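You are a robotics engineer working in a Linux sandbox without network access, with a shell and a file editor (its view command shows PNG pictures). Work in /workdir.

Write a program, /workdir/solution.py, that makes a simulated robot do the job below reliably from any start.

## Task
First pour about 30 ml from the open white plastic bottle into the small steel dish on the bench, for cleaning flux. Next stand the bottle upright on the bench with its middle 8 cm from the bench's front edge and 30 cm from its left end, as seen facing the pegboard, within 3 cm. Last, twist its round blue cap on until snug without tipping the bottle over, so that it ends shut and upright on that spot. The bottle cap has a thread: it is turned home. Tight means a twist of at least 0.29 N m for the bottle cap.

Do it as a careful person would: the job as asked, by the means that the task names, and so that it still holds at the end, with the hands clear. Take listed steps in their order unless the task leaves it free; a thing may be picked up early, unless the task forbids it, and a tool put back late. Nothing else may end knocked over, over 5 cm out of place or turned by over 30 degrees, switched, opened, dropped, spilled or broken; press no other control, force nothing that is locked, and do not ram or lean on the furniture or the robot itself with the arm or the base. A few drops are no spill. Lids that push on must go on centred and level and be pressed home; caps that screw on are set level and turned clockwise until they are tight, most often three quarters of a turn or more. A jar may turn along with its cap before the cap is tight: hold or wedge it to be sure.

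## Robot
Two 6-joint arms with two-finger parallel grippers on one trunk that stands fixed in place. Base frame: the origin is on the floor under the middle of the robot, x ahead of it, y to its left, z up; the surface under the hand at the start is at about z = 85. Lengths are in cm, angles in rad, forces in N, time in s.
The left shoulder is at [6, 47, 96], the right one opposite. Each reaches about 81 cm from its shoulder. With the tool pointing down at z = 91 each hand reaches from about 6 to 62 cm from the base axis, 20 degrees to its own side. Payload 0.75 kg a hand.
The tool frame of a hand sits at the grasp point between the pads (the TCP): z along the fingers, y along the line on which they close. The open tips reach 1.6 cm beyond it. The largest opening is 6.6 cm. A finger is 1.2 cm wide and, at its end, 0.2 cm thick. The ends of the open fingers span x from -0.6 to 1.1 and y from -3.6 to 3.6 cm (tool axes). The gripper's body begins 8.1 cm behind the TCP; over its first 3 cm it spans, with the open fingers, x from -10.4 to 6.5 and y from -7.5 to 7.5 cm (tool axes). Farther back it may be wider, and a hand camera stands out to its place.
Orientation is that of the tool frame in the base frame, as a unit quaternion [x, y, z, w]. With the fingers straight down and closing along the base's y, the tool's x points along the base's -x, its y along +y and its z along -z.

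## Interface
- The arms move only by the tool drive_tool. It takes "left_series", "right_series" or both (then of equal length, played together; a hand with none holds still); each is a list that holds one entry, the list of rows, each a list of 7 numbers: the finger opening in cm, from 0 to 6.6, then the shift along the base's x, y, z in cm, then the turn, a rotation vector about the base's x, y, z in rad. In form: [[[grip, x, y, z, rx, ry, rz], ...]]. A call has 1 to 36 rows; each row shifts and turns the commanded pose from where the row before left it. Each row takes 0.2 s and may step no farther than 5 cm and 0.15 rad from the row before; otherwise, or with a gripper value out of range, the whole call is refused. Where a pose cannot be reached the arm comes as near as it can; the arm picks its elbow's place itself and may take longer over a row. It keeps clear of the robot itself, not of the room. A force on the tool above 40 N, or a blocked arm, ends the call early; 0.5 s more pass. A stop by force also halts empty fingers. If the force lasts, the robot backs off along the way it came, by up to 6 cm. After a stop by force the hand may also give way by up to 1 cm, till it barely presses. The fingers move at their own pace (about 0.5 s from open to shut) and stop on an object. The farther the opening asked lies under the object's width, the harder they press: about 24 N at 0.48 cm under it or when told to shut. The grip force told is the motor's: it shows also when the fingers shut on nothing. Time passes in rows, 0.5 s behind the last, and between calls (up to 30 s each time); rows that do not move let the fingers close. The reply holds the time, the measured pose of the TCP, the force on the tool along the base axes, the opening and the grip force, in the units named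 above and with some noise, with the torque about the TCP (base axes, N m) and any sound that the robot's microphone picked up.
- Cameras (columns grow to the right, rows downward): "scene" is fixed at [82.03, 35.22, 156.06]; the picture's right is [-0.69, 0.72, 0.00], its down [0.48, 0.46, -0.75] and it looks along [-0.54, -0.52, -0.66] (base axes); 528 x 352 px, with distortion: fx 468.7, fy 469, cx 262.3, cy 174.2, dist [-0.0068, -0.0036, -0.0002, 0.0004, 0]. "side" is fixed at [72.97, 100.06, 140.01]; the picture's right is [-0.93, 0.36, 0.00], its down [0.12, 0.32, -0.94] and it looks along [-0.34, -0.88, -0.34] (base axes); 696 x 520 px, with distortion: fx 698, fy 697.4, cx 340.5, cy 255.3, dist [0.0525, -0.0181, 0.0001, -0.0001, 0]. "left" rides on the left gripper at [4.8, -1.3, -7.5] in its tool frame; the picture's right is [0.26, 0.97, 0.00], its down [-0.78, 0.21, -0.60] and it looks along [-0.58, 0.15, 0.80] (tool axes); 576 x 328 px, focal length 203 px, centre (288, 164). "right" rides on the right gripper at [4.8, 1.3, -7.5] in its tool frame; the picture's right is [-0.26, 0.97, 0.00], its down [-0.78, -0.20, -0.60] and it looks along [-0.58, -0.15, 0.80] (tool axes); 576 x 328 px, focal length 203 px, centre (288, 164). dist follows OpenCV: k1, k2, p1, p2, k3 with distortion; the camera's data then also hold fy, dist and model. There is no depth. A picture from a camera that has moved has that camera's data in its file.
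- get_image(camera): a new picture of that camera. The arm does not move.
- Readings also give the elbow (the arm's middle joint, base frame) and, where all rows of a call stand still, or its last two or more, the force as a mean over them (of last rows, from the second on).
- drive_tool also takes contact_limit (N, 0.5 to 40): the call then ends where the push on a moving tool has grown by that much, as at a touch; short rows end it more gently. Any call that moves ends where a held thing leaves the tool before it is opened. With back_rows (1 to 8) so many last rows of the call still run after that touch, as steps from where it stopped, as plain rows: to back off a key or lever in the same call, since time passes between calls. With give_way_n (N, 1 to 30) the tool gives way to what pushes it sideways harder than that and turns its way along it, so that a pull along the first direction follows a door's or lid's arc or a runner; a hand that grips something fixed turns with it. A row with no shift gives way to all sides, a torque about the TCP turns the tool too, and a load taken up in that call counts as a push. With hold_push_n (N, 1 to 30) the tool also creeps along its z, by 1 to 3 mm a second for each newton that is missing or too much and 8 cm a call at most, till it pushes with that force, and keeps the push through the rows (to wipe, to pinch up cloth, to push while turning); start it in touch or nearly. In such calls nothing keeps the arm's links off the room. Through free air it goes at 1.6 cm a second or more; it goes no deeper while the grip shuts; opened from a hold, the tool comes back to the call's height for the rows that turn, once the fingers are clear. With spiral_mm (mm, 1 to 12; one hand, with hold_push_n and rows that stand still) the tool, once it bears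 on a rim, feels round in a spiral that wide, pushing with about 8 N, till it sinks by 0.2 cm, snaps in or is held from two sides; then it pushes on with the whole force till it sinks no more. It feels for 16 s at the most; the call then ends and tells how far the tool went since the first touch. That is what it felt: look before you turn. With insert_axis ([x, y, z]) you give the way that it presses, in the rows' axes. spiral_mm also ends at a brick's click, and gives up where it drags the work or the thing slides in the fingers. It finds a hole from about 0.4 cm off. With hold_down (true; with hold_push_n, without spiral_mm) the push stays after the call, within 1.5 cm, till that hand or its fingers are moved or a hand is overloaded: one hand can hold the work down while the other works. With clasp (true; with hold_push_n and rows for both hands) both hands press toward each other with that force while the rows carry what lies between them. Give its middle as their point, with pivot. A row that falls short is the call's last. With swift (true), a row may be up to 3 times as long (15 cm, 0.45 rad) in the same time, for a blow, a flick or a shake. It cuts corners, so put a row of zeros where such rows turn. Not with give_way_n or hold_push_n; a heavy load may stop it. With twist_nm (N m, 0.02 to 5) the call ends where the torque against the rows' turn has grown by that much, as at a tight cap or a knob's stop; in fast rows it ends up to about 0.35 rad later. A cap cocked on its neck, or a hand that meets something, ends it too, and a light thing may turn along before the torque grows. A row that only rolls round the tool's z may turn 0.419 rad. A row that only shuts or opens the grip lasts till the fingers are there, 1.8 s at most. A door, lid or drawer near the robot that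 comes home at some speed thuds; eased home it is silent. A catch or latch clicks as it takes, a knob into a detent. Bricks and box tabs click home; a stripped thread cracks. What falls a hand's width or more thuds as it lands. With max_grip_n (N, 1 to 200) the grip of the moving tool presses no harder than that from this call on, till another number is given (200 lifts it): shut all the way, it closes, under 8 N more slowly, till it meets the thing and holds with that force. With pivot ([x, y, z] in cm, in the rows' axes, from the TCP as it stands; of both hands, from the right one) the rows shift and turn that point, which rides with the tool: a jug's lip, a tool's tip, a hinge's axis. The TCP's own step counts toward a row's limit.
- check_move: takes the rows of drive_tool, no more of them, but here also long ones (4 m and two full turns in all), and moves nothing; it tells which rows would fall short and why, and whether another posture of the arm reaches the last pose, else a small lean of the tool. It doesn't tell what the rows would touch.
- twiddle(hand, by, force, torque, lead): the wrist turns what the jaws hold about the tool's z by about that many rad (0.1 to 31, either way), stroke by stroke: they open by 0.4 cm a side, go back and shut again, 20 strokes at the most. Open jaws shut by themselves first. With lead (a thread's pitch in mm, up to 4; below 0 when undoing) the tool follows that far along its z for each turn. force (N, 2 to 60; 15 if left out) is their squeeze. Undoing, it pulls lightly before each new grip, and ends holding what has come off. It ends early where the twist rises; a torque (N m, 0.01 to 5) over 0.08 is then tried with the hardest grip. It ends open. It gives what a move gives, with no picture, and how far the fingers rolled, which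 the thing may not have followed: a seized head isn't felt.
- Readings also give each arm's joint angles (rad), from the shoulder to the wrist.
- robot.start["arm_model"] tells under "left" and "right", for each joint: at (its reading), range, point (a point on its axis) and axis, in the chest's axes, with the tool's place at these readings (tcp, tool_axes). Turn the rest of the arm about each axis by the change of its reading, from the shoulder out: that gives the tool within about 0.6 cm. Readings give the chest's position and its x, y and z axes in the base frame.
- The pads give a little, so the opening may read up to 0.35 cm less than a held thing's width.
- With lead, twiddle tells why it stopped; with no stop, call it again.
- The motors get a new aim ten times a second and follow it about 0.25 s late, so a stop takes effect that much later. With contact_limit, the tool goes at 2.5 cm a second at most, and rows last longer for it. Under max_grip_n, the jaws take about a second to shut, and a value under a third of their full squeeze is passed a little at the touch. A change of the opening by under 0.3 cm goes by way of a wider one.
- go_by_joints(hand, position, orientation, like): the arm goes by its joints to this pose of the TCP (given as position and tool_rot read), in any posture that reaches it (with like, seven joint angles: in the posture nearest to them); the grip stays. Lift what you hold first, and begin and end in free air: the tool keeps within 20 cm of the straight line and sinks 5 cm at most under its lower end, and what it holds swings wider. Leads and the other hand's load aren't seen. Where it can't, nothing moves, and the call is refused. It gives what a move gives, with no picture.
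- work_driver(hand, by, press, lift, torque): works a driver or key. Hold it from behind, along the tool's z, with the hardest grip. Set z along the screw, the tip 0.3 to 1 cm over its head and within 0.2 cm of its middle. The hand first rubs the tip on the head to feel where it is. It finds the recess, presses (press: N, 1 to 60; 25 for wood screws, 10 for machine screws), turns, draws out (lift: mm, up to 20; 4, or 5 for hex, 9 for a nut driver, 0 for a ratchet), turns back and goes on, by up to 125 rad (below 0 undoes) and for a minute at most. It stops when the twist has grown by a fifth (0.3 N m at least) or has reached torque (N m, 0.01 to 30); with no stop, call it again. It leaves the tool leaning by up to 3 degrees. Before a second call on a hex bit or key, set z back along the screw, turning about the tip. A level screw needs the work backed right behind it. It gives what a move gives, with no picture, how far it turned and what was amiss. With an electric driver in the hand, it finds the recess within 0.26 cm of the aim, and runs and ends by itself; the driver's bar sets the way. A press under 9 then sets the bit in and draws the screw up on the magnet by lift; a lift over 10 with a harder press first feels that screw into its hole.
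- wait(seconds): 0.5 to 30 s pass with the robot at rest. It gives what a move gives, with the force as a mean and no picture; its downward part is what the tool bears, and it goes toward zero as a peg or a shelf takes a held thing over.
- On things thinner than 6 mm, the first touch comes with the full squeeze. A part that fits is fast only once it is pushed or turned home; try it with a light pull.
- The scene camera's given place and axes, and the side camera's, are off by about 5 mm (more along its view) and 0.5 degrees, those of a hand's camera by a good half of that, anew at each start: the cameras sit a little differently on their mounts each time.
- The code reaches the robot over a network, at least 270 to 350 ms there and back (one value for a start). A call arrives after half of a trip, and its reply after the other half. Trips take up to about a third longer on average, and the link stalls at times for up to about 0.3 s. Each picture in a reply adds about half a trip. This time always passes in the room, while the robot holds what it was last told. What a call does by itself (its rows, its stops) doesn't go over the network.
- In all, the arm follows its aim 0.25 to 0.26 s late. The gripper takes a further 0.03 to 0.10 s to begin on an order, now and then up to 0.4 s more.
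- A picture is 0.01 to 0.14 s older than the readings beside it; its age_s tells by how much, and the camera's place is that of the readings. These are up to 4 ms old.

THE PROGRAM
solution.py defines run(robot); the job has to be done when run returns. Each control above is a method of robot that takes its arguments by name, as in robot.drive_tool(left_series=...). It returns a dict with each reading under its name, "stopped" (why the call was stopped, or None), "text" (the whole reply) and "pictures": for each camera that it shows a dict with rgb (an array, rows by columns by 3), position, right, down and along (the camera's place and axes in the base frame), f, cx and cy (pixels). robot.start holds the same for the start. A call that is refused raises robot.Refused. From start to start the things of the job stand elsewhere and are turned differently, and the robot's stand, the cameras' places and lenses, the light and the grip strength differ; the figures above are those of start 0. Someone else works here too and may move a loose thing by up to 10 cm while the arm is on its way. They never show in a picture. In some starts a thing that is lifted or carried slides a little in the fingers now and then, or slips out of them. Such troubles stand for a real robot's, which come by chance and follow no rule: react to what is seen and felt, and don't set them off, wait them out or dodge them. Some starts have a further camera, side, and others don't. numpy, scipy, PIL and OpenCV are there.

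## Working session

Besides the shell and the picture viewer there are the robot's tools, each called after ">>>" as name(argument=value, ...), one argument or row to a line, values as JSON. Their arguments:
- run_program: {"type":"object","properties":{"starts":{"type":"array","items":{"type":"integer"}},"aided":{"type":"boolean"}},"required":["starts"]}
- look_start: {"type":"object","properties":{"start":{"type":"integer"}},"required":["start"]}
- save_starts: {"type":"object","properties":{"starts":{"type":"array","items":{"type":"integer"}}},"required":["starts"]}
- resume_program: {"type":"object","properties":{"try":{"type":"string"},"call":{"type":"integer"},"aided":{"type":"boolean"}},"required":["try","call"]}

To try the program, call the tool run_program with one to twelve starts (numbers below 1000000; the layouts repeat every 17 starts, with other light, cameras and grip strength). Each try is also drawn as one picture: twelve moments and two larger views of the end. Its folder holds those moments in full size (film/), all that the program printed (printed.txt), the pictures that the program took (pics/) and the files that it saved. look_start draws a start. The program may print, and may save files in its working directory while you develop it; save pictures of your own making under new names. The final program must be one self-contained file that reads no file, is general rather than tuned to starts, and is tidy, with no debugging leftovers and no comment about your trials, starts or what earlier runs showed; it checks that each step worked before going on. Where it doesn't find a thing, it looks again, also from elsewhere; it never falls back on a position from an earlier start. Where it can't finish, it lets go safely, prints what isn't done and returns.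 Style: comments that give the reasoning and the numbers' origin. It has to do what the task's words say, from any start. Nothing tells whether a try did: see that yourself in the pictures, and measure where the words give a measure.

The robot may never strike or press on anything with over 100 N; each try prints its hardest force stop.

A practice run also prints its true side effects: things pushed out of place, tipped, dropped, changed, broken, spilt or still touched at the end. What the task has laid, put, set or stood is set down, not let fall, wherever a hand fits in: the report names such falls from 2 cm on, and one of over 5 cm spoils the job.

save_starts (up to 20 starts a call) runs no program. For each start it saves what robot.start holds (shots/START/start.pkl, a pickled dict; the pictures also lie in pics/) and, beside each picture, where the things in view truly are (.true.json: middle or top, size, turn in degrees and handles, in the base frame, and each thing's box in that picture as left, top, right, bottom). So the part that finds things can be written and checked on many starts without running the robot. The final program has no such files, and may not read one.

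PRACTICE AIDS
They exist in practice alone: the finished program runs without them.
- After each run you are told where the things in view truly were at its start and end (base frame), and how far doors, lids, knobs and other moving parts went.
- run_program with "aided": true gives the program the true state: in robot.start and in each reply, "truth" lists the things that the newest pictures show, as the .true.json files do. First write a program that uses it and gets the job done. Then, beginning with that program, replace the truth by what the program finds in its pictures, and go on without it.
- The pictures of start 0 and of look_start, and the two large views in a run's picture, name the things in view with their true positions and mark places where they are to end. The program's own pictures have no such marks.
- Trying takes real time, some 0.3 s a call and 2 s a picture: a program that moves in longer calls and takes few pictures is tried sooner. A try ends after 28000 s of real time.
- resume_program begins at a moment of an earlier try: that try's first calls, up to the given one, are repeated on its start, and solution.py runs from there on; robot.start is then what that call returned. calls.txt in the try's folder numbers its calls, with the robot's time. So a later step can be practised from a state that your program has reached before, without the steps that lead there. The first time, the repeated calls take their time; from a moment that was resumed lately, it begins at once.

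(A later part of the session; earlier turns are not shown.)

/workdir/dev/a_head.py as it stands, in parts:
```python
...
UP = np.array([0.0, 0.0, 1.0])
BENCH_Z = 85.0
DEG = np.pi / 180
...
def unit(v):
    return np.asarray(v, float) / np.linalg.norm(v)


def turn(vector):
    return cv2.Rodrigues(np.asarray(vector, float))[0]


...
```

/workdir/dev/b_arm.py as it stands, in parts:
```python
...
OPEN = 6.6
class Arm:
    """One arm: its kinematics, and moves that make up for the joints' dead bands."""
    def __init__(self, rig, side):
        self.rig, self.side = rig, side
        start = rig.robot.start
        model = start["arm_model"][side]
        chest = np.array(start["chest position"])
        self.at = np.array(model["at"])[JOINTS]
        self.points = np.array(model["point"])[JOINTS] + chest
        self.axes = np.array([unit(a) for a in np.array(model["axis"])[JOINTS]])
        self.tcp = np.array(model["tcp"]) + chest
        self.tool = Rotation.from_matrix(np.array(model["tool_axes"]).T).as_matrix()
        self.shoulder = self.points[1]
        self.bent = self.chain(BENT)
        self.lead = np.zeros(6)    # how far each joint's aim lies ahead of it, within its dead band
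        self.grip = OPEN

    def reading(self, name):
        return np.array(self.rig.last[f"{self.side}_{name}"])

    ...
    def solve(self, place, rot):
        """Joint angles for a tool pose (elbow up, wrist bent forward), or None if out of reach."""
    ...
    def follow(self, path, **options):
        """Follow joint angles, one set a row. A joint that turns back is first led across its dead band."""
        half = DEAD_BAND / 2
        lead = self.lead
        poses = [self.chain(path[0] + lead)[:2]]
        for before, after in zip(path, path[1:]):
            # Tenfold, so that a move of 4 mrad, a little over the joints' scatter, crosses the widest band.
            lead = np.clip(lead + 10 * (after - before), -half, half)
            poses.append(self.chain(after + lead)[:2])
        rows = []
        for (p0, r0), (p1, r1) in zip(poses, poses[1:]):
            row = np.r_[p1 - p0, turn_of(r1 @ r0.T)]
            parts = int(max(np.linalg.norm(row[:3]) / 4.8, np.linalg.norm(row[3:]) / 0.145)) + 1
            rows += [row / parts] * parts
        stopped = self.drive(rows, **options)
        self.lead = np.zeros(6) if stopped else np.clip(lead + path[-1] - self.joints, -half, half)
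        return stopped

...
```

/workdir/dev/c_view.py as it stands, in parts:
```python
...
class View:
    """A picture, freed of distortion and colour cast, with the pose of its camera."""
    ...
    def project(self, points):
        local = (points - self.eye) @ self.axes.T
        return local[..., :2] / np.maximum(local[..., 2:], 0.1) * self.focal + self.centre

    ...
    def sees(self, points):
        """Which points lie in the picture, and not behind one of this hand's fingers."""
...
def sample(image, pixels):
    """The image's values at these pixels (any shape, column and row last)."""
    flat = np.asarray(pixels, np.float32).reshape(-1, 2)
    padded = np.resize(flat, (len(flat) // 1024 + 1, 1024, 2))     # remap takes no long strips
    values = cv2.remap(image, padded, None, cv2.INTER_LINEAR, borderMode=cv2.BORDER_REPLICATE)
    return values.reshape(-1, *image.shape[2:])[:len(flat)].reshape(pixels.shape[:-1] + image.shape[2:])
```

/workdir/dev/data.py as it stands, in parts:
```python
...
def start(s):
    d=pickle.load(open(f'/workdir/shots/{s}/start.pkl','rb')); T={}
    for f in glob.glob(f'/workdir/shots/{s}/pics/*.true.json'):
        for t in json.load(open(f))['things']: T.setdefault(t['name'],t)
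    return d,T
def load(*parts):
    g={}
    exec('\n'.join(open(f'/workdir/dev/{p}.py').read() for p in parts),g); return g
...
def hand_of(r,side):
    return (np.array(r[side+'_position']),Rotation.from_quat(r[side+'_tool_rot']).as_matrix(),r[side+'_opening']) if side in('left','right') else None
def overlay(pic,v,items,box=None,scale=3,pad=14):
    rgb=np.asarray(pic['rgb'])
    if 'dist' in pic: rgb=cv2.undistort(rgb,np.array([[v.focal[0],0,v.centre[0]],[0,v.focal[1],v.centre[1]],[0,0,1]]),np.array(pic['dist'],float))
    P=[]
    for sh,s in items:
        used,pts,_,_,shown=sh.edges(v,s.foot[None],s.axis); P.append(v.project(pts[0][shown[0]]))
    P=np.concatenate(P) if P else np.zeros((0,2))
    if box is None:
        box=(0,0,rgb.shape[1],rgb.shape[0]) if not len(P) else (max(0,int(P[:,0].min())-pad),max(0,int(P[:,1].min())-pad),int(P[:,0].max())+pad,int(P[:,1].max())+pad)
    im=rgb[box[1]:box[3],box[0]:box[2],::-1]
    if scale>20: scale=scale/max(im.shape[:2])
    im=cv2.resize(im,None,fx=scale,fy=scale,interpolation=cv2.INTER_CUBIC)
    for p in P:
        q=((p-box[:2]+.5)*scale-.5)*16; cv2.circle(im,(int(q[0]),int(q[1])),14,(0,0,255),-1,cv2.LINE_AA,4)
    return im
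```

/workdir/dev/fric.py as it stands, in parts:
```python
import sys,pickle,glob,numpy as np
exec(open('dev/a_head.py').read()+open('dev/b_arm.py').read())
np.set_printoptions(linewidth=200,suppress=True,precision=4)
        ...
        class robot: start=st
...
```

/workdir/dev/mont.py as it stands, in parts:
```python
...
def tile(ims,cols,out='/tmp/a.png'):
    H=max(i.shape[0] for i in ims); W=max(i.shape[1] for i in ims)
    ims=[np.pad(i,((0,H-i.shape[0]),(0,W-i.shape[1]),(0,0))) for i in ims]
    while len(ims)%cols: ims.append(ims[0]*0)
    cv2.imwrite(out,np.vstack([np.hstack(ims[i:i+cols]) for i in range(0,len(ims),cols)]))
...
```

View /tmp/a.png

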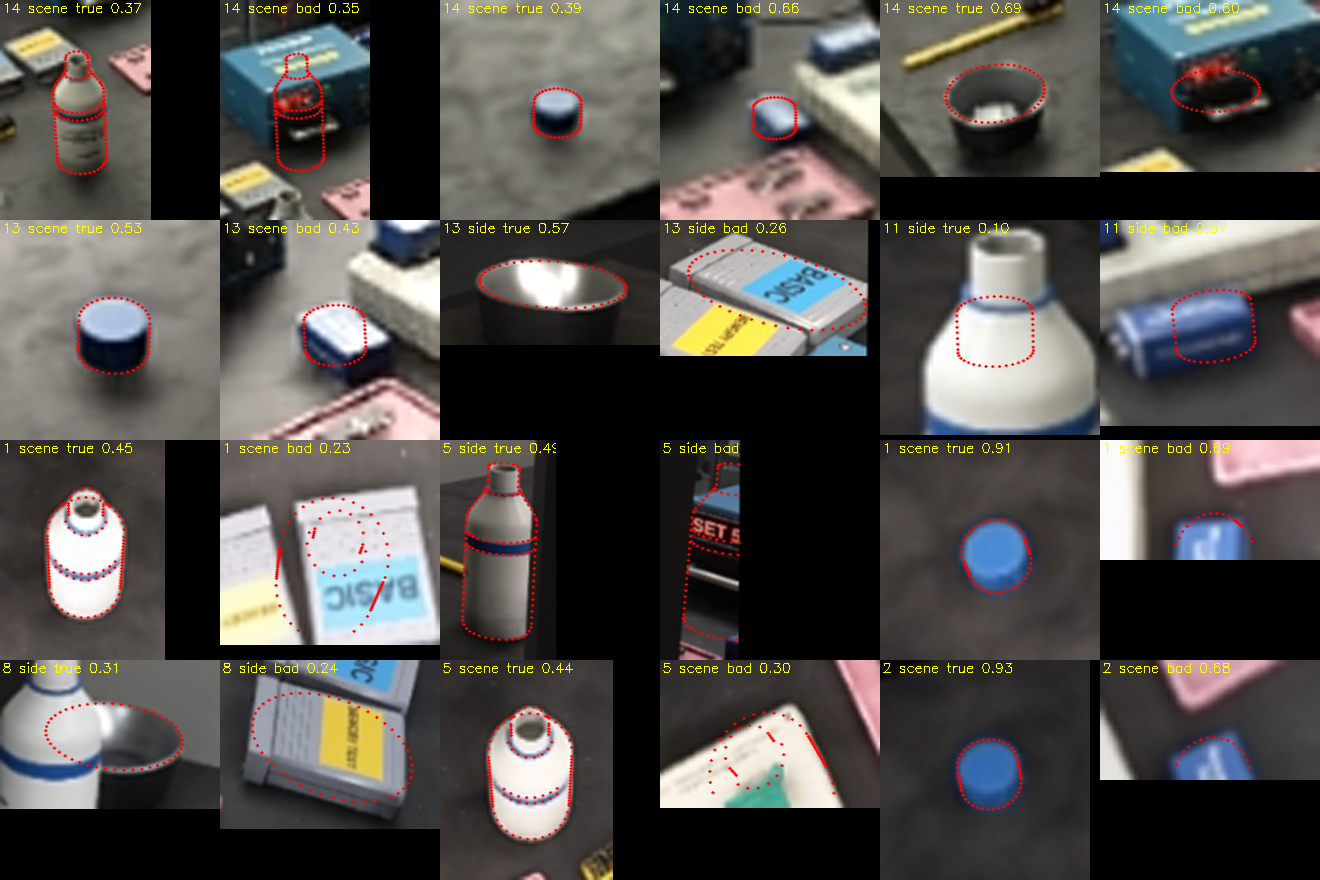

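```bash
cd /workdir && cat > dev/d_shape.py <<'EOF'
# ---------------------------------------------------------------- round things

# How an edge shows: the plane, weights for three samples across it, whether its sign is free,
# and the contrast (as a share of the brightness round about) from which it counts in full.
CONTOUR = (GREY, (1, 0, -1), True, 0.2)
BLUE_ENDS = (BLUE, (1, 0, -1), False, 0.3)
BLUE_BEGINS = (BLUE, (-1, 0, 1), False, 0.3)
BLUE_LINE = (BLUE, (-0.5, 1, -0.5), False, 0.15)
BRIGHT_LINE = (GREY, (-0.5, 1, -0.5), False, 0.25)

# An edge point: its radius, height and angle from the side nearest to the camera; on a smooth
# contour, which of the two sides; the (radial, axial) normals of the faces that meet there and the
# way across it; whether it is a mark and no contour; and how it shows.
EDGE = np.dtype([("r", float), ("z", float), ("angle", float), ("side", int), ("face", float, 2),
                 ("other", float, 2), ("across", float, 2), ("mark", bool),
                 ("plane", int), ("taps", float, 3), ("free", bool), ("contrast", float)])

Seen = namedtuple("Seen", "foot axis match")    # a thing's pose, and the share of its edges that are there


def dot(a, b):
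    return np.einsum("...k,...k", a, b)


class Outline:
    """Where a round thing's edges fall in a view, for many places of its foot at once."""

    def __init__(self, edges, view, feet, axis):
        sight = view.eye - feet
        rise = (sight @ axis)[:, None]
        near = sight - rise * axis
        distance = np.linalg.norm(near, axis=1, keepdims=True) + 1e-9
        near = (near / distance)[:, None]
        beside = np.cross(axis, near)
        up, face, other = rise - edges["z"], edges["face"].T, edges["other"].T
        grazing = (edges["r"] - face[1] / (face[0] + 1e-9) * up) / distance
        angle = np.where(edges["side"], edges["side"] * np.arccos(np.clip(grazing, -1, 1)), edges["angle"])
        out = distance * np.cos(angle) - edges["r"]
        face, other = ((normal[0] * out + normal[1] * up) / np.hypot(out, up) for normal in (face, other))
        # A corner is on the contour where just one of its two faces is turned to the camera.
        due = np.where(edges["side"], abs(grazing) < 1, np.where(edges["mark"], abs(face - 1) < 0.75, face * other < 0))
        due |= ~edges["face"].any(axis=1)
        used = due.any(axis=0)
        self.edges = edges = edges[used]
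        cos, sin = np.cos(angle[:, used, None]), np.sin(angle[:, used, None])
        radial = cos * near + sin * beside
        self.points = feet[:, None] + edges["r"][:, None] * radial + edges["z"][:, None] * axis
        self.pixels = view.project(self.points)
        self.due = due[:, used]
        self.seen = self.due & view.sees(self.points)
        tangent = np.where(edges["side"][:, None], edges["face"][:, :1] * axis - edges["face"][:, 1:] * radial,
                           cos * beside - sin * near)
        across = np.cross(self.points - view.eye, tangent)
        across *= np.sign(dot(across, edges["across"][:, :1] * radial + edges["across"][:, 1:] * axis))[..., None]
        across /= np.linalg.norm(across @ view.axes[:2].T, axis=-1, keepdims=True) + 1e-9
        self.normals = across @ view.axes[:2].T
        # How many pixels a shift of 1 cm along each base axis moves an edge along its normal.
        self.gain = across * view.focal[0] / np.maximum((self.points - view.eye) @ view.axes[2], 0.1)[..., None]

    def strength(self, planes, width, offsets=0.0):
        """How clearly each edge shows `offsets` pixels along its normal, with taps `width` apart."""
        taps = offsets + np.array([[-width], [0], [width]])
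        values = sample(planes, self.pixels[:, :, None] + taps * self.normals[:, :, None])
        values = np.where(self.edges["plane"][:, None] == BLUE, values[..., BLUE], values[..., GREY])
        response = dot(values, self.edges["taps"]) / (sample(planes, self.pixels)[..., LEVEL] * self.edges["contrast"])
        return np.where(self.edges["free"], abs(response), response)

    def match(self, found, kinds):
        """The share of the edges that were found. Contour and marks must both be there, a hidden
        edge counts a little against a guess, and very few edge points prove nothing."""
        shares = []
        for kind in kinds:
            seen, due = (np.where(self.edges["mark"] == kind, which, 0) for which in (self.seen, self.due))
            shares.append(np.sum(found * seen, axis=-1) / (np.sum(0.6 * seen + 0.4 * due, axis=-1) + 1))
        return np.prod(np.maximum(shares, 0), axis=0) ** (1 / len(shares))


class Shape:
    """A body of revolution, as the edges that it shows: its contour, and circles marked on it.

    The profile lists (radius, height) from the foot up. A mark is (radius, height, look, facing);
    it shows where a surface with the normal `facing` would, or all round if that is None.
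    """

    def __init__(self, name, profile, contour, marks, spacing):
        self.name = name
        corners = np.array([(0, 0), *profile, (0, profile[-1][1])], float)
        self.radius, self.height = corners.max(axis=0)
        normals = [unit((b[1] - a[1], a[0] - b[0])) for a, b in zip(corners, corners[1:])]
        edges = []

        def round_about(radius):
            count = max(12, int(2 * np.pi * radius / spacing))
            return (np.arange(count) + 0.5) * 2 * np.pi / count

        if contour:
            for corner, below, above in zip(corners[1:], normals, normals[1:]):
                if below[0] * above[1] > below[1] * above[0]:
                    edges += [(*corner, angle, 0, below, above, below + above, False, *contour)
                              for angle in round_about(corner[0])]
            for a, b, normal in zip(corners[1:], corners[2:], normals[1:-1]):
                count = int(np.linalg.norm(b - a) / spacing) + 1
                edges += [(*(a + (b - a) * (k + 0.5) / count), 0, side, normal, normal, normal, False, *contour)
                          for k in range(count) for side in (-1, 1)]
        for radius, height, look, facing in marks:
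            normal = unit(facing) if facing else (0, 0)
            edges += [(radius, height, angle, 0, normal, normal, (0, 1), True, *look) for angle in round_about(radius)]
        self.edges = np.array(edges, EDGE)
        self.kinds = np.unique(self.edges["mark"])

    def fit(self, view, foot, axis, shift=1.0, lean=4 * DEG, reach=0.5):
        """Pull a guess onto the picture's edges, looking up to `reach` cm for them.

        `shift` (cm, or one value for each base axis) and `lean` tell how far the guess may be off.
        """
        middle = foot + axis * self.height / 2
        scale = view.focal[0] / max((middle - view.eye) @ view.axes[2], 2)
        trust = np.diag(np.r_[np.ones(3) / shift, np.ones(3) / lean] ** 2)
        moved = np.zeros(6)
        for window in [*np.geomspace(max(2.5, reach * scale), 1.5, 8), 1.5, 1.5]:
            outline = Outline(self.edges, view, foot[None], axis)
            if outline.seen.sum() < 6:
                return Seen(foot, axis, 0.0)
            offsets = np.arange(-int(2 * window) - 1, int(2 * window) + 2) / 2
            strength = outline.strength(view.planes, 1.5, offsets[:, None, None, None])
            before, here, after, offsets = strength[:-2], strength[1:-1], strength[2:], offsets[1:-1]
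            # Of the peaks along each normal, a clear one near the guess wins.
            merit = np.where((here >= before) & (here > after), np.tanh(here), 0)
            best = np.argmax(merit / (1 + (offsets[:, None] / window) ** 2), axis=0), np.arange(here.shape[1])
            bend = np.minimum(before + after - 2 * here, -1e-6)[best]
            gap = offsets[best[0]] + np.clip((before - after)[best] / (4 * bend), -0.25, 0.25)
            clear = np.maximum(merit[best], 0) * outline.seen[0]
            slopes = np.hstack([outline.gain[0], np.cross(outline.points[0] - middle, outline.gain[0])])
            step = np.zeros(6)
            for _ in range(4):     # edges that disagree with the rest lose their say
                weight = clear / (1 + ((gap - slopes @ step) / (0.6 * window)) ** 2) ** 2 / max(1, window / 3) ** 2
                step = np.linalg.solve(slopes.T * weight @ slopes + trust, slopes.T * weight @ gap - trust @ moved)
            moved += step
            middle, axis = middle + step[:3], turn(step[3:]) @ axis
            foot = middle - axis * self.height / 2
        return Seen(foot, axis, float(outline.match(clear / (1 + (gap - slopes @ step) ** 4), self.kinds)[0]))

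    def scores(self, view, planes, width, feet, every):
        """A rough match for each of many upright guesses, from every so-manieth edge point."""
        outlines = (Outline(self.edges[::every], view, some, UP) for some in np.array_split(feet, len(feet) // 2000 + 1))
        return np.concatenate([o.match(np.tanh(o.strength(planes, width)), self.kinds) for o in outlines])

    def search(self, view, around, within):
        """The likeliest places, best first, where this thing stands on the bench near `around`."""
        middle = np.array([around[0], around[1], BENCH_Z + self.height / 2])
        # Guesses lie a third of a cm apart across the view, and 7 % apart along it.
        pixel = max(0.8, 0.17 * view.focal[0] / np.linalg.norm(middle - view.eye))
        height, width = view.planes.shape[:2]
        rays = view.rays(np.mgrid[0:width:2 * pixel, 0:height:2 * pixel].reshape(2, -1).T)
        # A hand's camera truly sits up to 1.5 cm and 0.1 rad from its reading.
        shift, lean = (1.5, 0.1) if view.hand else (0.3, 0.003)
        feet = []
        for distance in 6 * 1.07 ** np.arange(56):
            off = view.eye + rays * distance - middle
            slack = shift + distance * (0.035 * abs(rays[:, 2]) + lean * np.hypot(rays[:, 0], rays[:, 1]))
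            feet.append(off[(abs(off[:, 2]) < slack) & (np.hypot(off[:, 0], off[:, 1]) < within)])
        feet = np.concatenate(feet) + middle - UP * self.height / 2
        if not len(feet):
            return []
        soft = cv2.GaussianBlur(view.planes, (0, 0), 0.7 * pixel)
        feet = feet[np.argsort(-self.scores(view, soft, 2 * pixel, feet, 5))[:2000]]
        scores, finds = self.scores(view, soft, 2 * pixel, feet, 1), []
        rays = (feet - view.eye) / np.linalg.norm(feet - view.eye, axis=1, keepdims=True)
        while len(finds) < 6 and scores.max() > 0.5 * max([0.2] + [find.match for find in finds]):
            best = np.argmax(scores)
            foot = feet[best]
            if not view.hand:      # a fixed camera is good enough to put the guess on the bench
                foot = foot + (foot - view.eye) * (BENCH_Z - foot[2]) / (foot[2] - view.eye[2])
            finds.append(self.fit(view, foot, UP, np.array([3, 3, shift]), lean))
            scores[np.linalg.norm(rays - rays[best], axis=1) < 4 * pixel / view.focal[0]] = 0
        return sorted(finds, key=lambda find: -find.match)


# The things' sizes (cm), measured in close pictures.
BOTTLE = Shape("bottle", [(2.45, 0), (2.6, 0.3), (2.6, 8.7), (2.35, 9.3), (1.35, 10.8), (1.13, 11.1), (1.13, 12.8)],
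               CONTOUR, [(2.6, 6.75, BLUE_BEGINS, (1, 0)), (2.6, 7.7, BLUE_ENDS, (1, 0)),
                         (1.37, 11.0, BLUE_LINE, (1, 0.3))], 0.4)
CAP = Shape("cap", [(1.4, 0), (1.4, 1.6)], BLUE_ENDS, [], 0.18)
DISH = Shape("dish", [(3.35, 0), (4.0, 3.3)], None, [(3.85, 3.27, BRIGHT_LINE, None)], 0.35)
EOF
python3 - <<'EOF'
import re
s=open('/workdir/dev/data.py').read()
s=s.replace("used,pts,_,_,shown=sh.edges(v,s.foot[None],s.axis); P.append(v.project(pts[0][shown[0]]))","o=G['Outline'](sh.edges,v,s.foot[None],s.axis); P.append(o.pixels[0][o.seen[0]])")
s=s.replace("    g={}\n","    g=G\n").replace("def load(","G={}\ndef load(")
open('/workdir/dev/data.py','w').write(s)
EOF
cat > /tmp/t.py <<'EOF'
import sys,time; sys.path.insert(0,'/workdir/dev')
from data import *; from mont import tile
globals().update(load('a_head','c_view','d_shape'))
ims=[]; t0=time.time()
for f in sorted(glob.glob('runs/007*/p*pre?.pkl'))[:8]+sorted(glob.glob('runs/005*/p*_at.pkl'))+sorted(glob.glob('runs/005*/p*_shut.pkl')):
    d=pickle.load(open(f,'rb')); v=View(d['pic'],hand_of(d['r'],d['cam'])); c=np.array([t for t in d['truth'] if t['name']=='alcohol bottle'][0]['centre'])
    F=BOTTLE.search(v,c,12); x=F[0]
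    print(f[5:],[round(a.match,2) for a in F],(x.foot+x.axis*6.4-c).round(2),(x.axis[:2]/DEG).round(1),'%.1f'%(time.time()-t0))
    im=overlay(d['pic'],v,[(BOTTLE,x)],scale=420); ims.append(im)
tile(ims,8)
EOF
python3 /tmp/t.py
```

```text
007_start0/p009_left_pre1.pkl [0.64, 0.55, 0.46, 0.43, 0.42, 0.29] [1.72 1.18 0.42] [-0.9 -2.2] 1.5
007_start0/p010_left_pre2.pkl [0.63, 0.53, 0.33, 0.3, 0.28, 0.24] [1.4  1.06 0.42] [-0.6 -2.3] 2.8
007_start12/p009_left_pre1.pkl [0.59, 0.47, 0.39, 0.36, 0.33, 0.32] [ 1.83  0.54 -0.39] [-1.2  0.3] 3.7
007_start12/p010_left_pre2.pkl [0.56, 0.55, 0.44, 0.36, 0.34, 0.33] [ 1.03  0.6  -0.21] [0.6 0.1] 4.9
007_start14/p009_left_pre1.pkl [0.75, 0.71, 0.48, 0.43, 0.42, 0.34] [-0.03  0.88  0.65] [1. 1.] 5.9
007_start14/p010_left_pre2.pkl [0.73, 0.59, 0.37, 0.36, 0.35, 0.29] [0.05 0.7  0.6 ] [1.4 1.2] 7.1
007_start16/p009_left_pre1.pkl [0.71, 0.7, 0.4, 0.37, 0.36, 0.35] [ 0.9   1.37 -0.08] [-1.3  1.2] 8.1
007_start16/p010_left_pre2.pkl [0.71, 0.58, 0.5, 0.38, 0.37, 0.35] [ 0.36  1.21 -0.12] [2.5 1.7] 9.4
005_start1/p001_left_at.pkl [0.52, 0.5, 0.26, 0.22, 0.19, 0.16] [ 0.4  -0.26  0.98] [-0.5  1.2] 10.1
005_start10/p001_left_at.pkl [0.63, 0.29, 0.25, 0.24, 0.21, 0.15] [-0.03  0.19  0.18] [0.7 0.8] 10.8
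005_start17/p001_left_at.pkl [0.58, 0.29, 0.26, 0.25, 0.2, 0.15] [ 0.62  0.26 -0.58] [ 0.8 -4. ] 11.5
005_start5/p001_left_at.pkl [0.66, 0.4, 0.28, 0.25, 0.25, 0.22] [1.2  0.15 0.35] [1.9 1.4] 12.4
005_start1/p002_left_shut.pkl [0.49, 0.31, 0.26, 0.23, 0.23, 0.22] [ 0.28 -0.26  0.99] [-1.   0.8] 13.3
005_start10/p002_left_shut.pkl [0.6, 0.58, 0.21, 0.2, 0.16, 0.11] [0.04 0.15 0.2 ] [0.6 1.2] 14.0
005_start17/p002_left_shut.pkl [0.58, 0.58, 0.28, 0.26, 0.23, 0.16] [ 0.66  0.35 -0.56] [ 0.  -3.7] 14.9
005_start5/p002_left_shut.pkl [0.6, 0.6, 0.4, 0.26, 0.23, 0.08] [1.21 0.12 0.42] [-0.4 -0.9] 15.7
```

View /tmp/a.png

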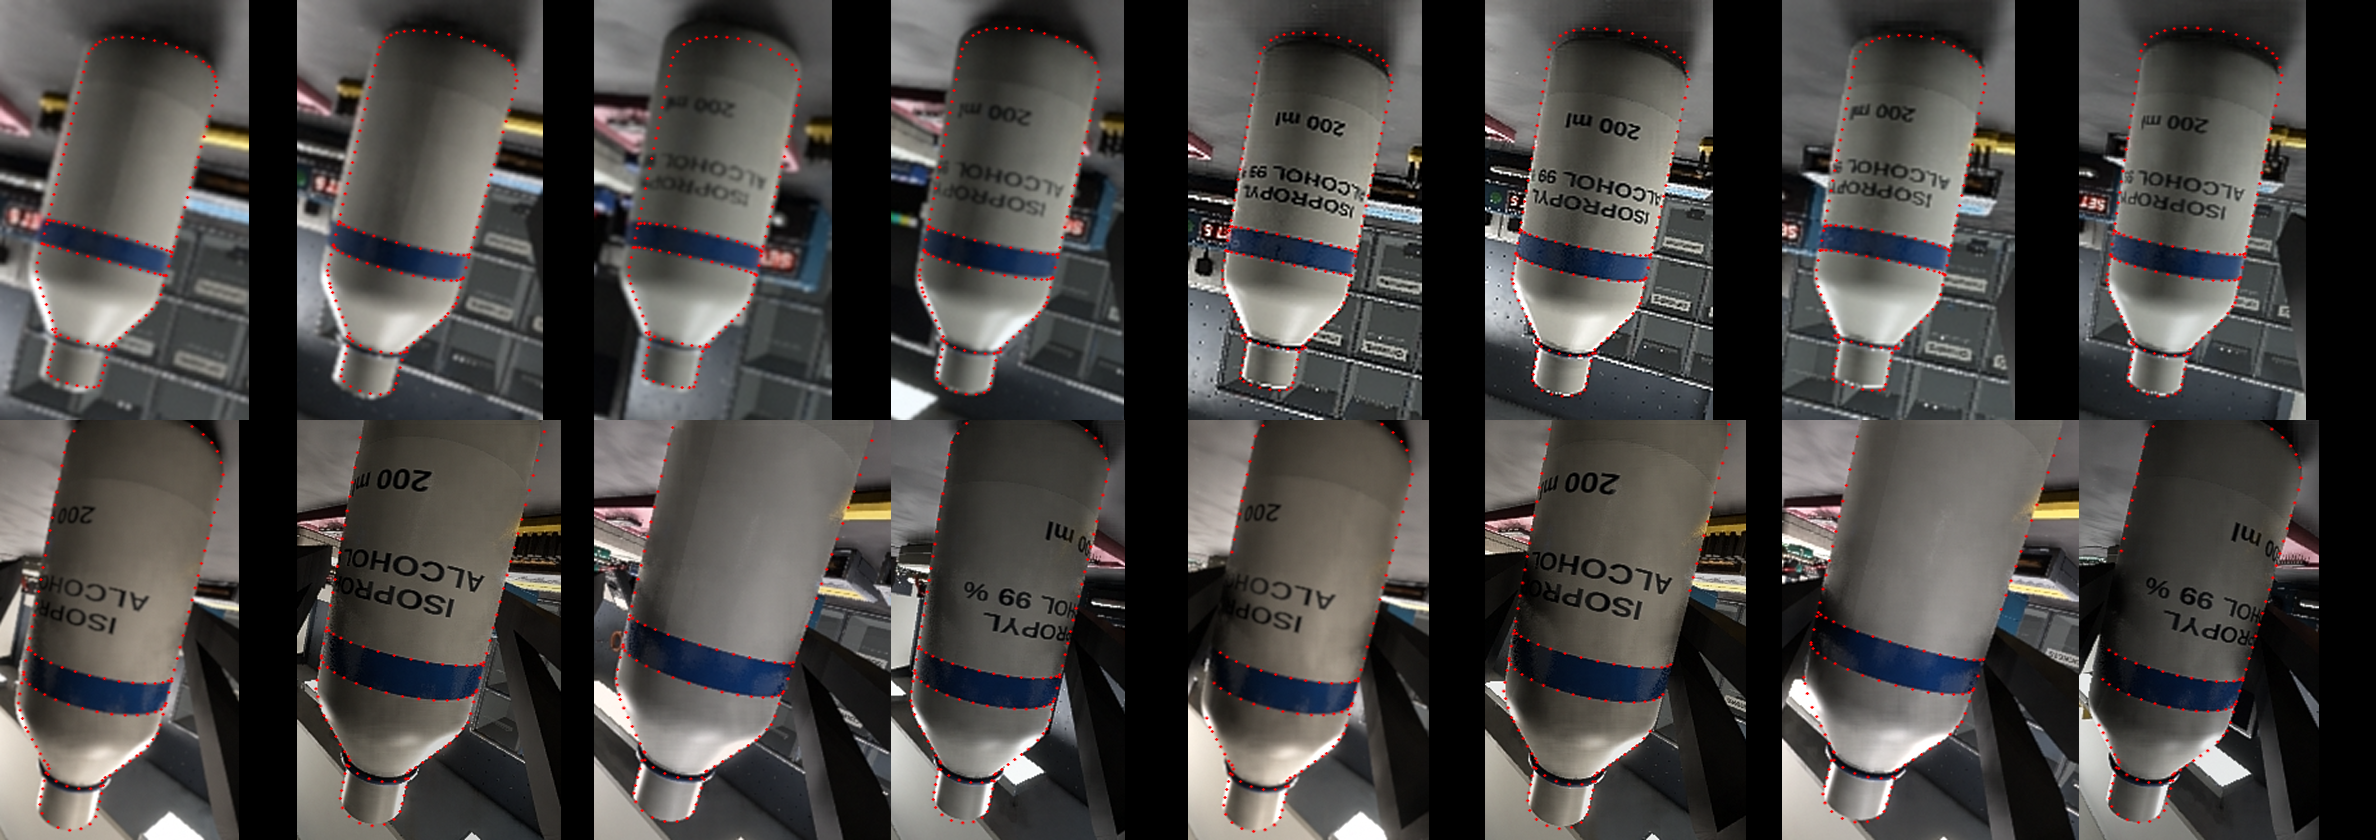

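```bash
cd /workdir && cat > dev/rect.py <<'EOF'
# rectify a bottle fit onto the plane through its axis, facing the camera; average of many
import sys,time; sys.path.insert(0,'/workdir/dev')
from data import *; from mont import tile
globals().update(load('a_head','c_view','d_shape'))
ims=[]
for f in sys.argv[1:]:
    d=pickle.load(open(f,'rb')); v=View(d['pic'],hand_of(d['r'],d['cam'])); c=np.array([t for t in d['truth'] if t['name']=='alcohol bottle'][0]['centre'])
    x=BOTTLE.search(v,c,6)[0]
    im=overlay(d['pic'],v,[(BOTTLE,x)],scale=5); 
    u=v.project(x.foot+x.axis*10.8); k=v.focal[0]/((x.foot+x.axis*10.8-v.eye)@v.axes[2])*3.4
    box=(int(u[0]-k),int(u[1]-k),int(u[0]+k),int(u[1]+k))
    ims.append(overlay(d['pic'],v,[(BOTTLE,x)],box=box,scale=380))
tile(ims,4)
EOF
python3 dev/rect.py runs/005_start{5,10}/p*_at.pkl runs/007_start{14,16}/p*pre2.pkl runs/007_start{6,12,2,14}/p*right_s2.pkl
```

```text
Traceback (most recent call last):
  File "/workdir/dev/rect.py", line 8, in <module>
    x=BOTTLE.search(v,c,6)[0]
      ~~~~~~~~~~~~~~~~~~~~^^^
IndexError: list index out of range
```

View /tmp/a.png

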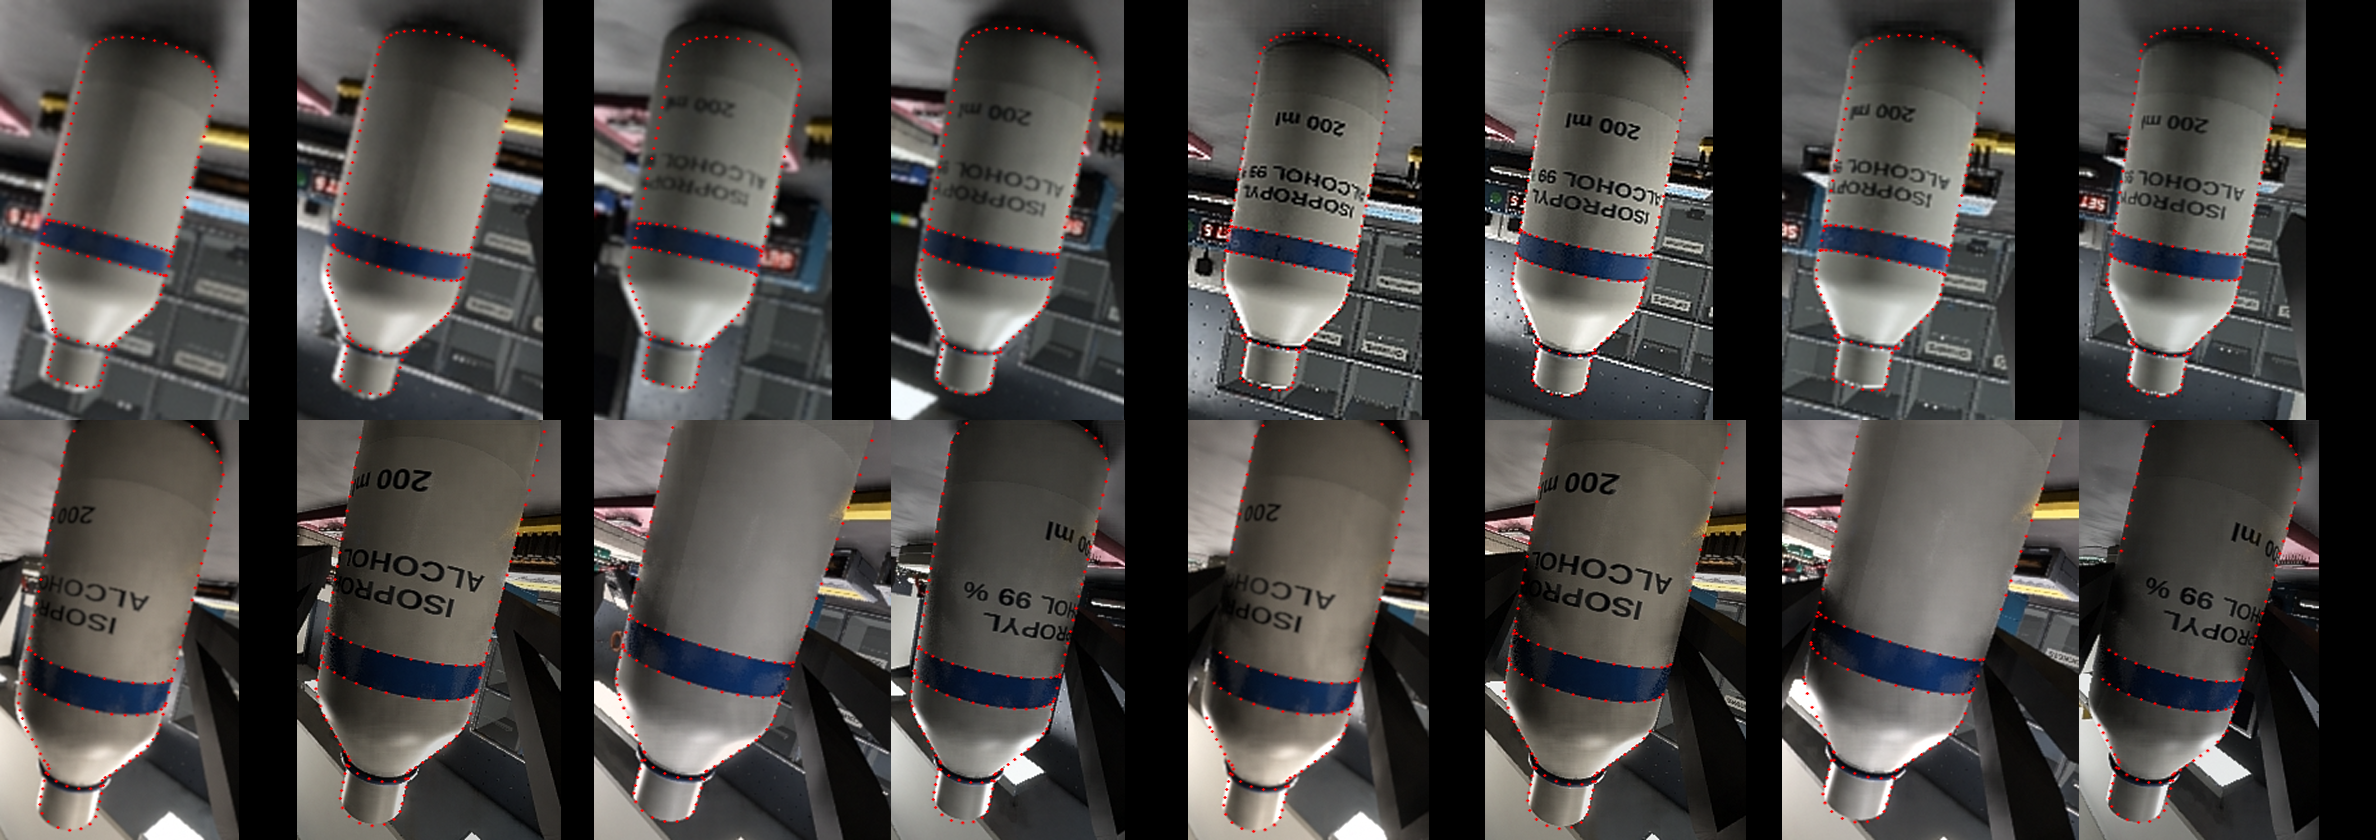

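```bash
cd /workdir && rm -f /tmp/a.png && cat > /tmp/t.py <<'EOF'
import sys,time; sys.path.insert(0,'/workdir/dev')
from data import *; from mont import tile
globals().update(load('a_head','c_view','d_shape'))
ims=[]
for s in (0,2,6,8,9,12,14,16):
    A=[];b=[];out=''
    for f in sorted(glob.glob(f'runs/007_start{s}/p*right_cap*.pkl'))+sorted(glob.glob(f'runs/007_start{s}/p*right_s?.pkl')):
        d=pickle.load(open(f,'rb')); v=View(d['pic'],hand_of(d['r'],d['cam'])); c=[t for t in d['truth'] if t['name']=='bottle cap']
        if not c: continue
        c=np.array(c[0]['centre']); F=CAP.search(v,c,12)
        if not F: continue
        x=F[0]; m=x.foot+x.axis*.8
        out+=' | %.2f %s %s'%(x.match,(m-c).round(2),(x.axis[:2]/DEG).round(0))
        if 'cap' in f: A.append(np.c_[np.eye(3),v.hand[1][:,:2]]); b.append(m)
        if 'cap0' in f or 's2' in f: ims.append(overlay(d['pic'],v,[(CAP,x)],scale=150,pad=6))
    sol,res,*_=np.linalg.lstsq(np.vstack(A),np.concatenate(b),rcond=None)
    print(s,'mount',sol[3:].round(2),'res',(np.vstack(A)@sol-np.concatenate(b)).reshape(-1,3).std(0).round(2),out)
tile(ims,8)
EOF
python3 /tmp/t.py
```

```text
0 mount [-0.05  0.08] res [0.11 0.08 0.22]  | 0.94 [ 0.77 -0.1  -0.94] [-18.  -0.] | 0.98 [ 0.49 -0.39 -0.41] [-0. -0.] | 0.85 [ 0.62 -0.21 -0.55] [-2.  3.] | 0.85 [ 2.85 -1.71 -3.58] [-4. -0.] | 0.98 [ 0.49 -0.53 -0.38] [-6. 10.]
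2 mount [-0.1  -0.07] res [0.06 0.08 0.32]  | 0.87 [-0.32  0.74 -0.43] [-16.  -4.] | 0.97 [-0.46  0.63  0.14] [ 3. -5.] | 0.89 [-0.51  0.42 -0.62] [-15.   3.] | 0.97 [-1.17  1.16  0.19] [-11.   0.] | 0.67 [-0.9   0.68 -2.35] [ 1. -3.]
6 mount [-0.35 -0.14] res [0.05 0.06 0.26]  | 0.92 [ 0.28  0.45 -1.28] [-14.  -3.] | 0.97 [-0.22  0.44 -0.76] [ 3. -3.] | 0.91 [ 0.09 -0.17 -1.35] [-13.   6.] | 0.96 [-0.38  0.51 -0.89] [-9.  0.] | 0.71 [-0.22  0.53 -2.28] [ 0. -2.]
8 mount [-0.29 -0.4 ] res [0.12 0.09 0.24]  | 0.89 [ 1.11  0.18 -0.88] [-18.  -2.] | 0.97 [ 0.49  0.49 -0.3 ] [-1. -2.] | 0.90 [ 0.31 -0.34 -0.5 ] [-4.  2.] | 0.96 [ 1.61 -0.15 -0.06] [-12.   4.] | 0.98 [ 1.21 -0.43 -0.68] [-1.  6.]
9 mount [0.08 0.01] res [0.08 0.06 0.18]  | 0.94 [-0.15 -0.11 -0.85] [-15.   0.] | 0.96 [-0.18 -0.26 -0.41] [ 2. -3.] | 0.88 [-0.33 -0.03 -0.61] [0. 1.] | 0.84 [ 0.4  -0.49 -3.54] [-5.  0.] | 0.98 [-0.61 -0.36 -0.44] [-4.  7.]
12 mount [-0.29  0.01] res [0.05 0.06 0.2 ]  | 0.93 [ 0.58  0.42 -0.31] [-18.  -4.] | 0.97 [0.16 0.23 0.11] [-0. -3.] | 0.92 [ 0.56 -0.05 -0.35] [-16.   5.] | 0.96 [1.03 0.17 0.66] [-12.   2.] | 0.93 [0.82 0.44 0.57] [0. 1.]
14 mount [-0.21  0.34] res [0.03 0.03 0.32]  | 0.88 [-1.4   1.04  0.2 ] [ 1. -4.] | 0.97 [-1.52  0.51  0.35] [ 6. -6.] | 0.88 [-0.84  0.81 -0.41] [-13.   1.] | 0.95 [-2.59  2.33  0.55] [-8. -5.]
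16 mount [0.24 0.31] res [0.   0.01 0.13]  | 0.88 [-0.32  0.62  0.31] [-3. -2.] | 0.97 [0.09 0.26 0.42] [ 2. -4.] | 0.85 [0.   1.03 0.1 ] [-4. -1.] | 0.95 [0.16 1.09 0.61] [-11.  -5.] | 0.81 [0.08 1.25 0.65] [-1. -2.]
```

View /tmp/a.png

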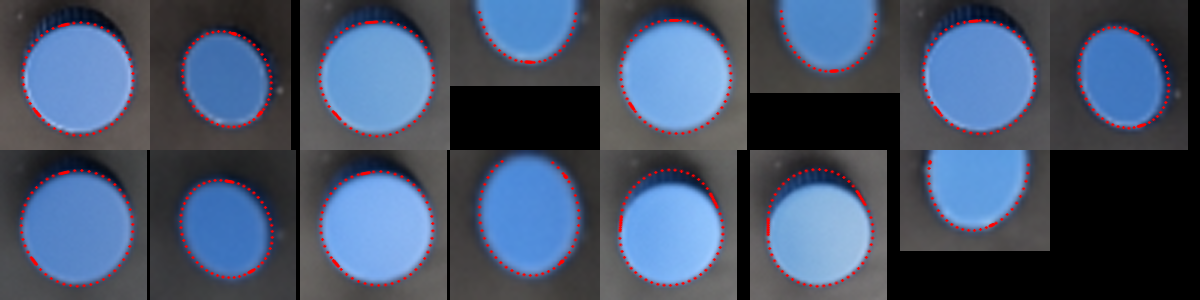

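```bash
cd /workdir && python3 - <<'EOF'
s=open('dev/b_arm.py').read()
old="""        self.lead = np.zeros(6) if stopped else np.clip(lead + path[-1] - self.joints, -half, half)
"""
new="""        # A joint that has not stirred keeps what it was told as lead.
        stuck = abs(self.joints - path[0]) < 0.003
        self.lead = np.zeros(6) if stopped else np.clip(lead + stuck * (path[-1] - self.joints), -half, half)
"""
assert old in s; s=s.replace(old,new)
s=s.replace("        self.grip = OPEN\n","        self.grip = OPEN\n        self.mount = np.zeros(3)   # how far the camera truly sits from its given place (tool axes)\n")
s=s.rstrip()+'''

    def view(self):
        place, rot = self.pose
        view = View(self.rig.picture(self.side), (place, rot, float(self.reading("opening"))))
        view.eye += rot @ self.mount
        return view


'''
open('dev/b_arm.py','w').write(s)
s=open('dev/d_shape.py').read()
s=s.replace('''edges += [(radius, height, angle, 0, normal, normal, (0, 1), True, *look) for angle in round_about(radius)]''','''across = (0, 1) if facing else (1, 0)
            edges += [(radius, height, angle, 0, normal, normal, across, True, *look) for angle in round_about(radius)]''')
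s=s.replace('''DISH = Shape''','''CAP_TOP = Shape("cap", [(1.4, 0), (1.4, 1.6)], None, [(1.38, 1.57, BLUE_ENDS, None)], 0.12)
DISH = Shape''')
open('dev/d_shape.py','w').write(s+'\n\n')
open('dev/c_view.py','a').write('\n\n')
EOF
cat > dev/rig_dev.py <<'EOF'
import pickle
class Rig:
    def __init__(s,robot,start=None):
        s.robot=robot; s.last=robot.start; s.n=0; s.log=[]; s.tag=''; s.truth=robot.start.get('truth')
        s.left,s.right=Arm(s,'left'),Arm(s,'right')
    def call(s,name,**kw):
        s.last=getattr(s.robot,name)(**kw)
        r={k:v for k,v in s.last.items() if k!='pictures'}; s.log.append((name,kw,r))
        x={k:v for k,v in r.items() if k not in s.robot.start and 'allow' not in k and 'mean force' not in k}
        if r['stopped'] or x: print('  !',name,r['stopped'],x)
        return s.last
    def picture(s,cam):
        r=s.robot.get_image(camera=cam); p=r['pictures'][cam]; s.truth=r.get('truth')
        pickle.dump(dict(pic=p,cam=cam,truth=r.get('truth'),r={k:v for k,v in s.last.items() if k not in('pictures','truth','text')}),open(f'p{s.n:03d}_{cam}_{s.tag}.pkl','wb')); s.n+=1
        return p
    def thing(s,name):
        for t in s.truth or []:
            if t['name']==name: return t
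    def tell(s,*names):
        return ' '.join('%s %s t%s y%s'%(n[-3:],t.get('centre'),t.get('tilt'),t.get('yaw')) for n in names for t in [s.thing(n)] if t)
    def dump(s): pickle.dump(({k:v for k,v in s.robot.start.items() if k!='pictures'},s.log),open('log.pkl','wb'))
EOF
cat > /tmp/t.py <<'EOF'
import sys,time; sys.path.insert(0,'/workdir/dev')
from data import *; from mont import tile
globals().update(load('a_head','c_view','d_shape'))
for s in (0,2,6,8,9,12,14,16):
    A=[];b=[];out=''
    for f in sorted(glob.glob(f'runs/007_start{s}/p*right_cap*.pkl')):
        d=pickle.load(open(f,'rb')); v=View(d['pic'],hand_of(d['r'],d['cam'])); c=[t for t in d['truth'] if t['name']=='bottle cap']
        c=np.array(c[0]['centre']); F=CAP_TOP.search(v,c,12)
        x=F[0]; m=x.foot+x.axis*1.6
        out+=' | %.2f %s %s'%(x.match,(m-c-[0,0,.8]).round(2),(x.axis[:2]/DEG).round(0))
        A.append(np.c_[np.eye(3),v.hand[1][:,:2]]); b.append(m)
    sol,res,*_=np.linalg.lstsq(np.vstack(A),np.concatenate(b),rcond=None)
    print(s,'mount',sol[3:].round(2),'res',(np.vstack(A)@sol-np.concatenate(b)).reshape(-1,3).std(0).round(2),out)
EOF
python3 /tmp/t.py
```

```text
0 mount [0.15 0.14] res [0.02 0.01 0.01]  | 0.96 [ 0.29 -0.27 -0.13] [0. 1.] | 0.79 [ 0.51 -0.44 -0.16] [-0.  2.] | 0.97 [ 0.52 -0.06 -0.13] [1. 1.]
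2 mount [0.34 0.04] res [0.05 0.09 0.3 ]  | 0.87 [-0.7   0.41  0.4 ] [ 3. -2.] | 0.80 [-0.18  0.21  0.91] [ 5. -9.] | 0.92 [-0.81  0.69  0.2 ] [ 3. -2.]
6 mount [ 0.07 -0.01] res [0.05 0.08 0.34]  | 0.92 [-0.09  0.18 -0.44] [ 2. -2.] | 0.83 [0.05 0.03 0.16] [  0. -11.] | 0.93 [-0.2   0.1  -0.63] [ 2. -2.]
8 mount [ 0.08 -0.19] res [0.07 0.11 0.38]  | 0.90 [ 0.59 -0.07  0.01] [-1.  1.] | 0.74 [ 0.71 -0.05  0.78] [ 5. -8.] | 0.95 [ 0.17 -0.19 -0.02] [1. 0.]
9 mount [0.27 0.08] res [0.02 0.02 0.07]  | 0.95 [-0.51 -0.26 -0.15] [ 2. -1.] | 0.78 [-0.11 -0.4  -0.08] [ 2. -2.] | 0.89 [-0.37  0.07 -0.25] [ 2. -2.]
12 mount [0.04 0.03] res [0.02 0.02 0.07]  | 0.94 [0.12 0.13 0.51] [-1. -1.] | 0.81 [0.19 0.14 0.38] [-1.  0.] | 0.94 [0.2  0.22 0.35] [-0. -0.]
14 mount [0.13 0.4 ] res [0.07 0.1  0.28]  | 0.86 [-1.44  0.87  0.58] [ 3. -3.] | 0.78 [-1.18  0.14  1.  ] [  7. -10.] | 0.94 [-1.11  0.98  0.3 ] [ 4. -4.]
16 mount [0.44 0.36] res [0.03 0.04 0.16]  | 0.80 [-0.44  0.48  0.71] [ 0. -2.] | 0.77 [0.28 0.01 0.93] [ 8. -6.] | 0.92 [-0.14  1.09  0.54] [ 2. -1.]
```

```bash
cd /workdir && python3 - <<'EOF'
s=open('dev/d_shape.py').read()
a=s.index("        for radius, height, look, facing in marks:"); b=s.index("        self.edges = np.array(edges, EDGE)")
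s=s[:a]+'''        for radius, height, look, facing, (first, last) in marks:
            normal, across = (unit(facing), (0, 1)) if facing else ((0, 0), (1, 0))
            edges += [(radius, height, angle, 0, normal, normal, across, True, *look)
                      for angle in round_about(radius) if first * DEG <= abs(angle) < last * DEG]
'''+s[b:]
s=s.replace("return (np.arange(count) + 0.5) * 2 * np.pi / count","return (np.arange(count) + 0.5) * 2 * np.pi / count - np.pi")
s=s.replace("BLUE_LINE = (","BRIGHT_ENDS = (GREY, (1, 0, -1), False, 0.2)\nBLUE_LINE = (")
a=s.index("BOTTLE = Shape")
s=s[:a]+'''ROUND = (0, 180)
BOTTLE = Shape("bottle", [(2.45, 0), (2.6, 0.3), (2.6, 8.7), (2.35, 9.3), (1.35, 10.8), (1.13, 11.1), (1.13, 12.8)],
               CONTOUR, [(2.6, 6.75, BLUE_BEGINS, (1, 0), ROUND), (2.6, 7.7, BLUE_ENDS, (1, 0), ROUND),
                         (1.37, 11.0, BLUE_LINE, (1, 0.3), ROUND)], 0.4)
CAP = Shape("cap", [(1.4, 0), (1.4, 1.6)], BLUE_ENDS, [], 0.18)
CAP_TOP = Shape("cap", [(1.4, 0), (1.4, 1.6)], None,
                [(1.38, 1.57, BRIGHT_ENDS, None, (0, 70)), (1.38, 1.57, BLUE_ENDS, None, (70, 180))], 0.12)
DISH = Shape("dish", [(3.35, 0), (4.0, 3.3)], None, [(3.85, 3.27, BRIGHT_LINE, None, ROUND)], 0.35)


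'''
open('dev/d_shape.py','w').write(s)
EOF
python3 /tmp/t.py
```

```text
0 mount [0.11 0.13] res [0.01 0.01 0.01]  | 0.97 [ 0.34 -0.24 -0.22] [1. 1.] | 0.97 [ 0.51 -0.41 -0.23] [1. 2.] | 0.98 [ 0.55 -0.1  -0.23] [2. 2.]
2 mount [ 0.18 -0.06] res [0.01 0.02 0.13]  | 0.95 [-0.63  0.46  0.24] [ 4. -3.] | 0.96 [-0.39  0.53  0.37] [ 1. -1.] | 0.97 [-0.78  0.65  0.07] [ 3. -2.]
6 mount [-0.1  -0.12] res [0.01 0.01 0.1 ]  | 0.96 [ 0.    0.25 -0.66] [ 4. -1.] | 0.92 [-0.15  0.37 -0.54] [1. 1.] | 0.97 [-0.16  0.05 -0.77] [ 3. -1.]
8 mount [-0.12 -0.36] res [0.01 0.01 0.03]  | 0.97 [ 0.66 -0.05 -0.11] [ 1. -0.] | 0.97 [ 0.48  0.46 -0.15] [-1.  1.] | 0.98 [ 0.21 -0.25 -0.17] [1. 1.]
9 mount [0.21 0.06] res [0.01 0.   0.06]  | 0.96 [-0.43 -0.22 -0.3 ] [ 4. -1.] | 0.96 [-0.14 -0.32 -0.19] [2. 1.] | 0.98 [-0.35  0.05 -0.31] [ 4. -0.]
12 mount [-0.02  0.02] res [0.01 0.01 0.01]  | 0.96 [0.21 0.2  0.31] [ 0. -0.] | 0.97 [0.17 0.17 0.32] [-2.  1.] | 0.98 [0.23 0.2  0.29] [1. 0.]
14 mount [-0.02  0.32] res [0.05 0.04 0.18]  | 0.94 [-1.38  0.91  0.47] [ 6. -3.] | 0.97 [-1.4   0.38  0.6 ] [ 2. -3.] | 0.97 [-1.07  0.95  0.15] [ 4. -3.]
16 mount [0.3 0.3] res [0.01 0.01 0.06]  | 0.92 [-0.36  0.55  0.53] [ 3. -2.] | 0.96 [0.1  0.2  0.56] [-1. -1.] | 0.97 [-0.09  1.04  0.41] [ 2. -2.]
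```

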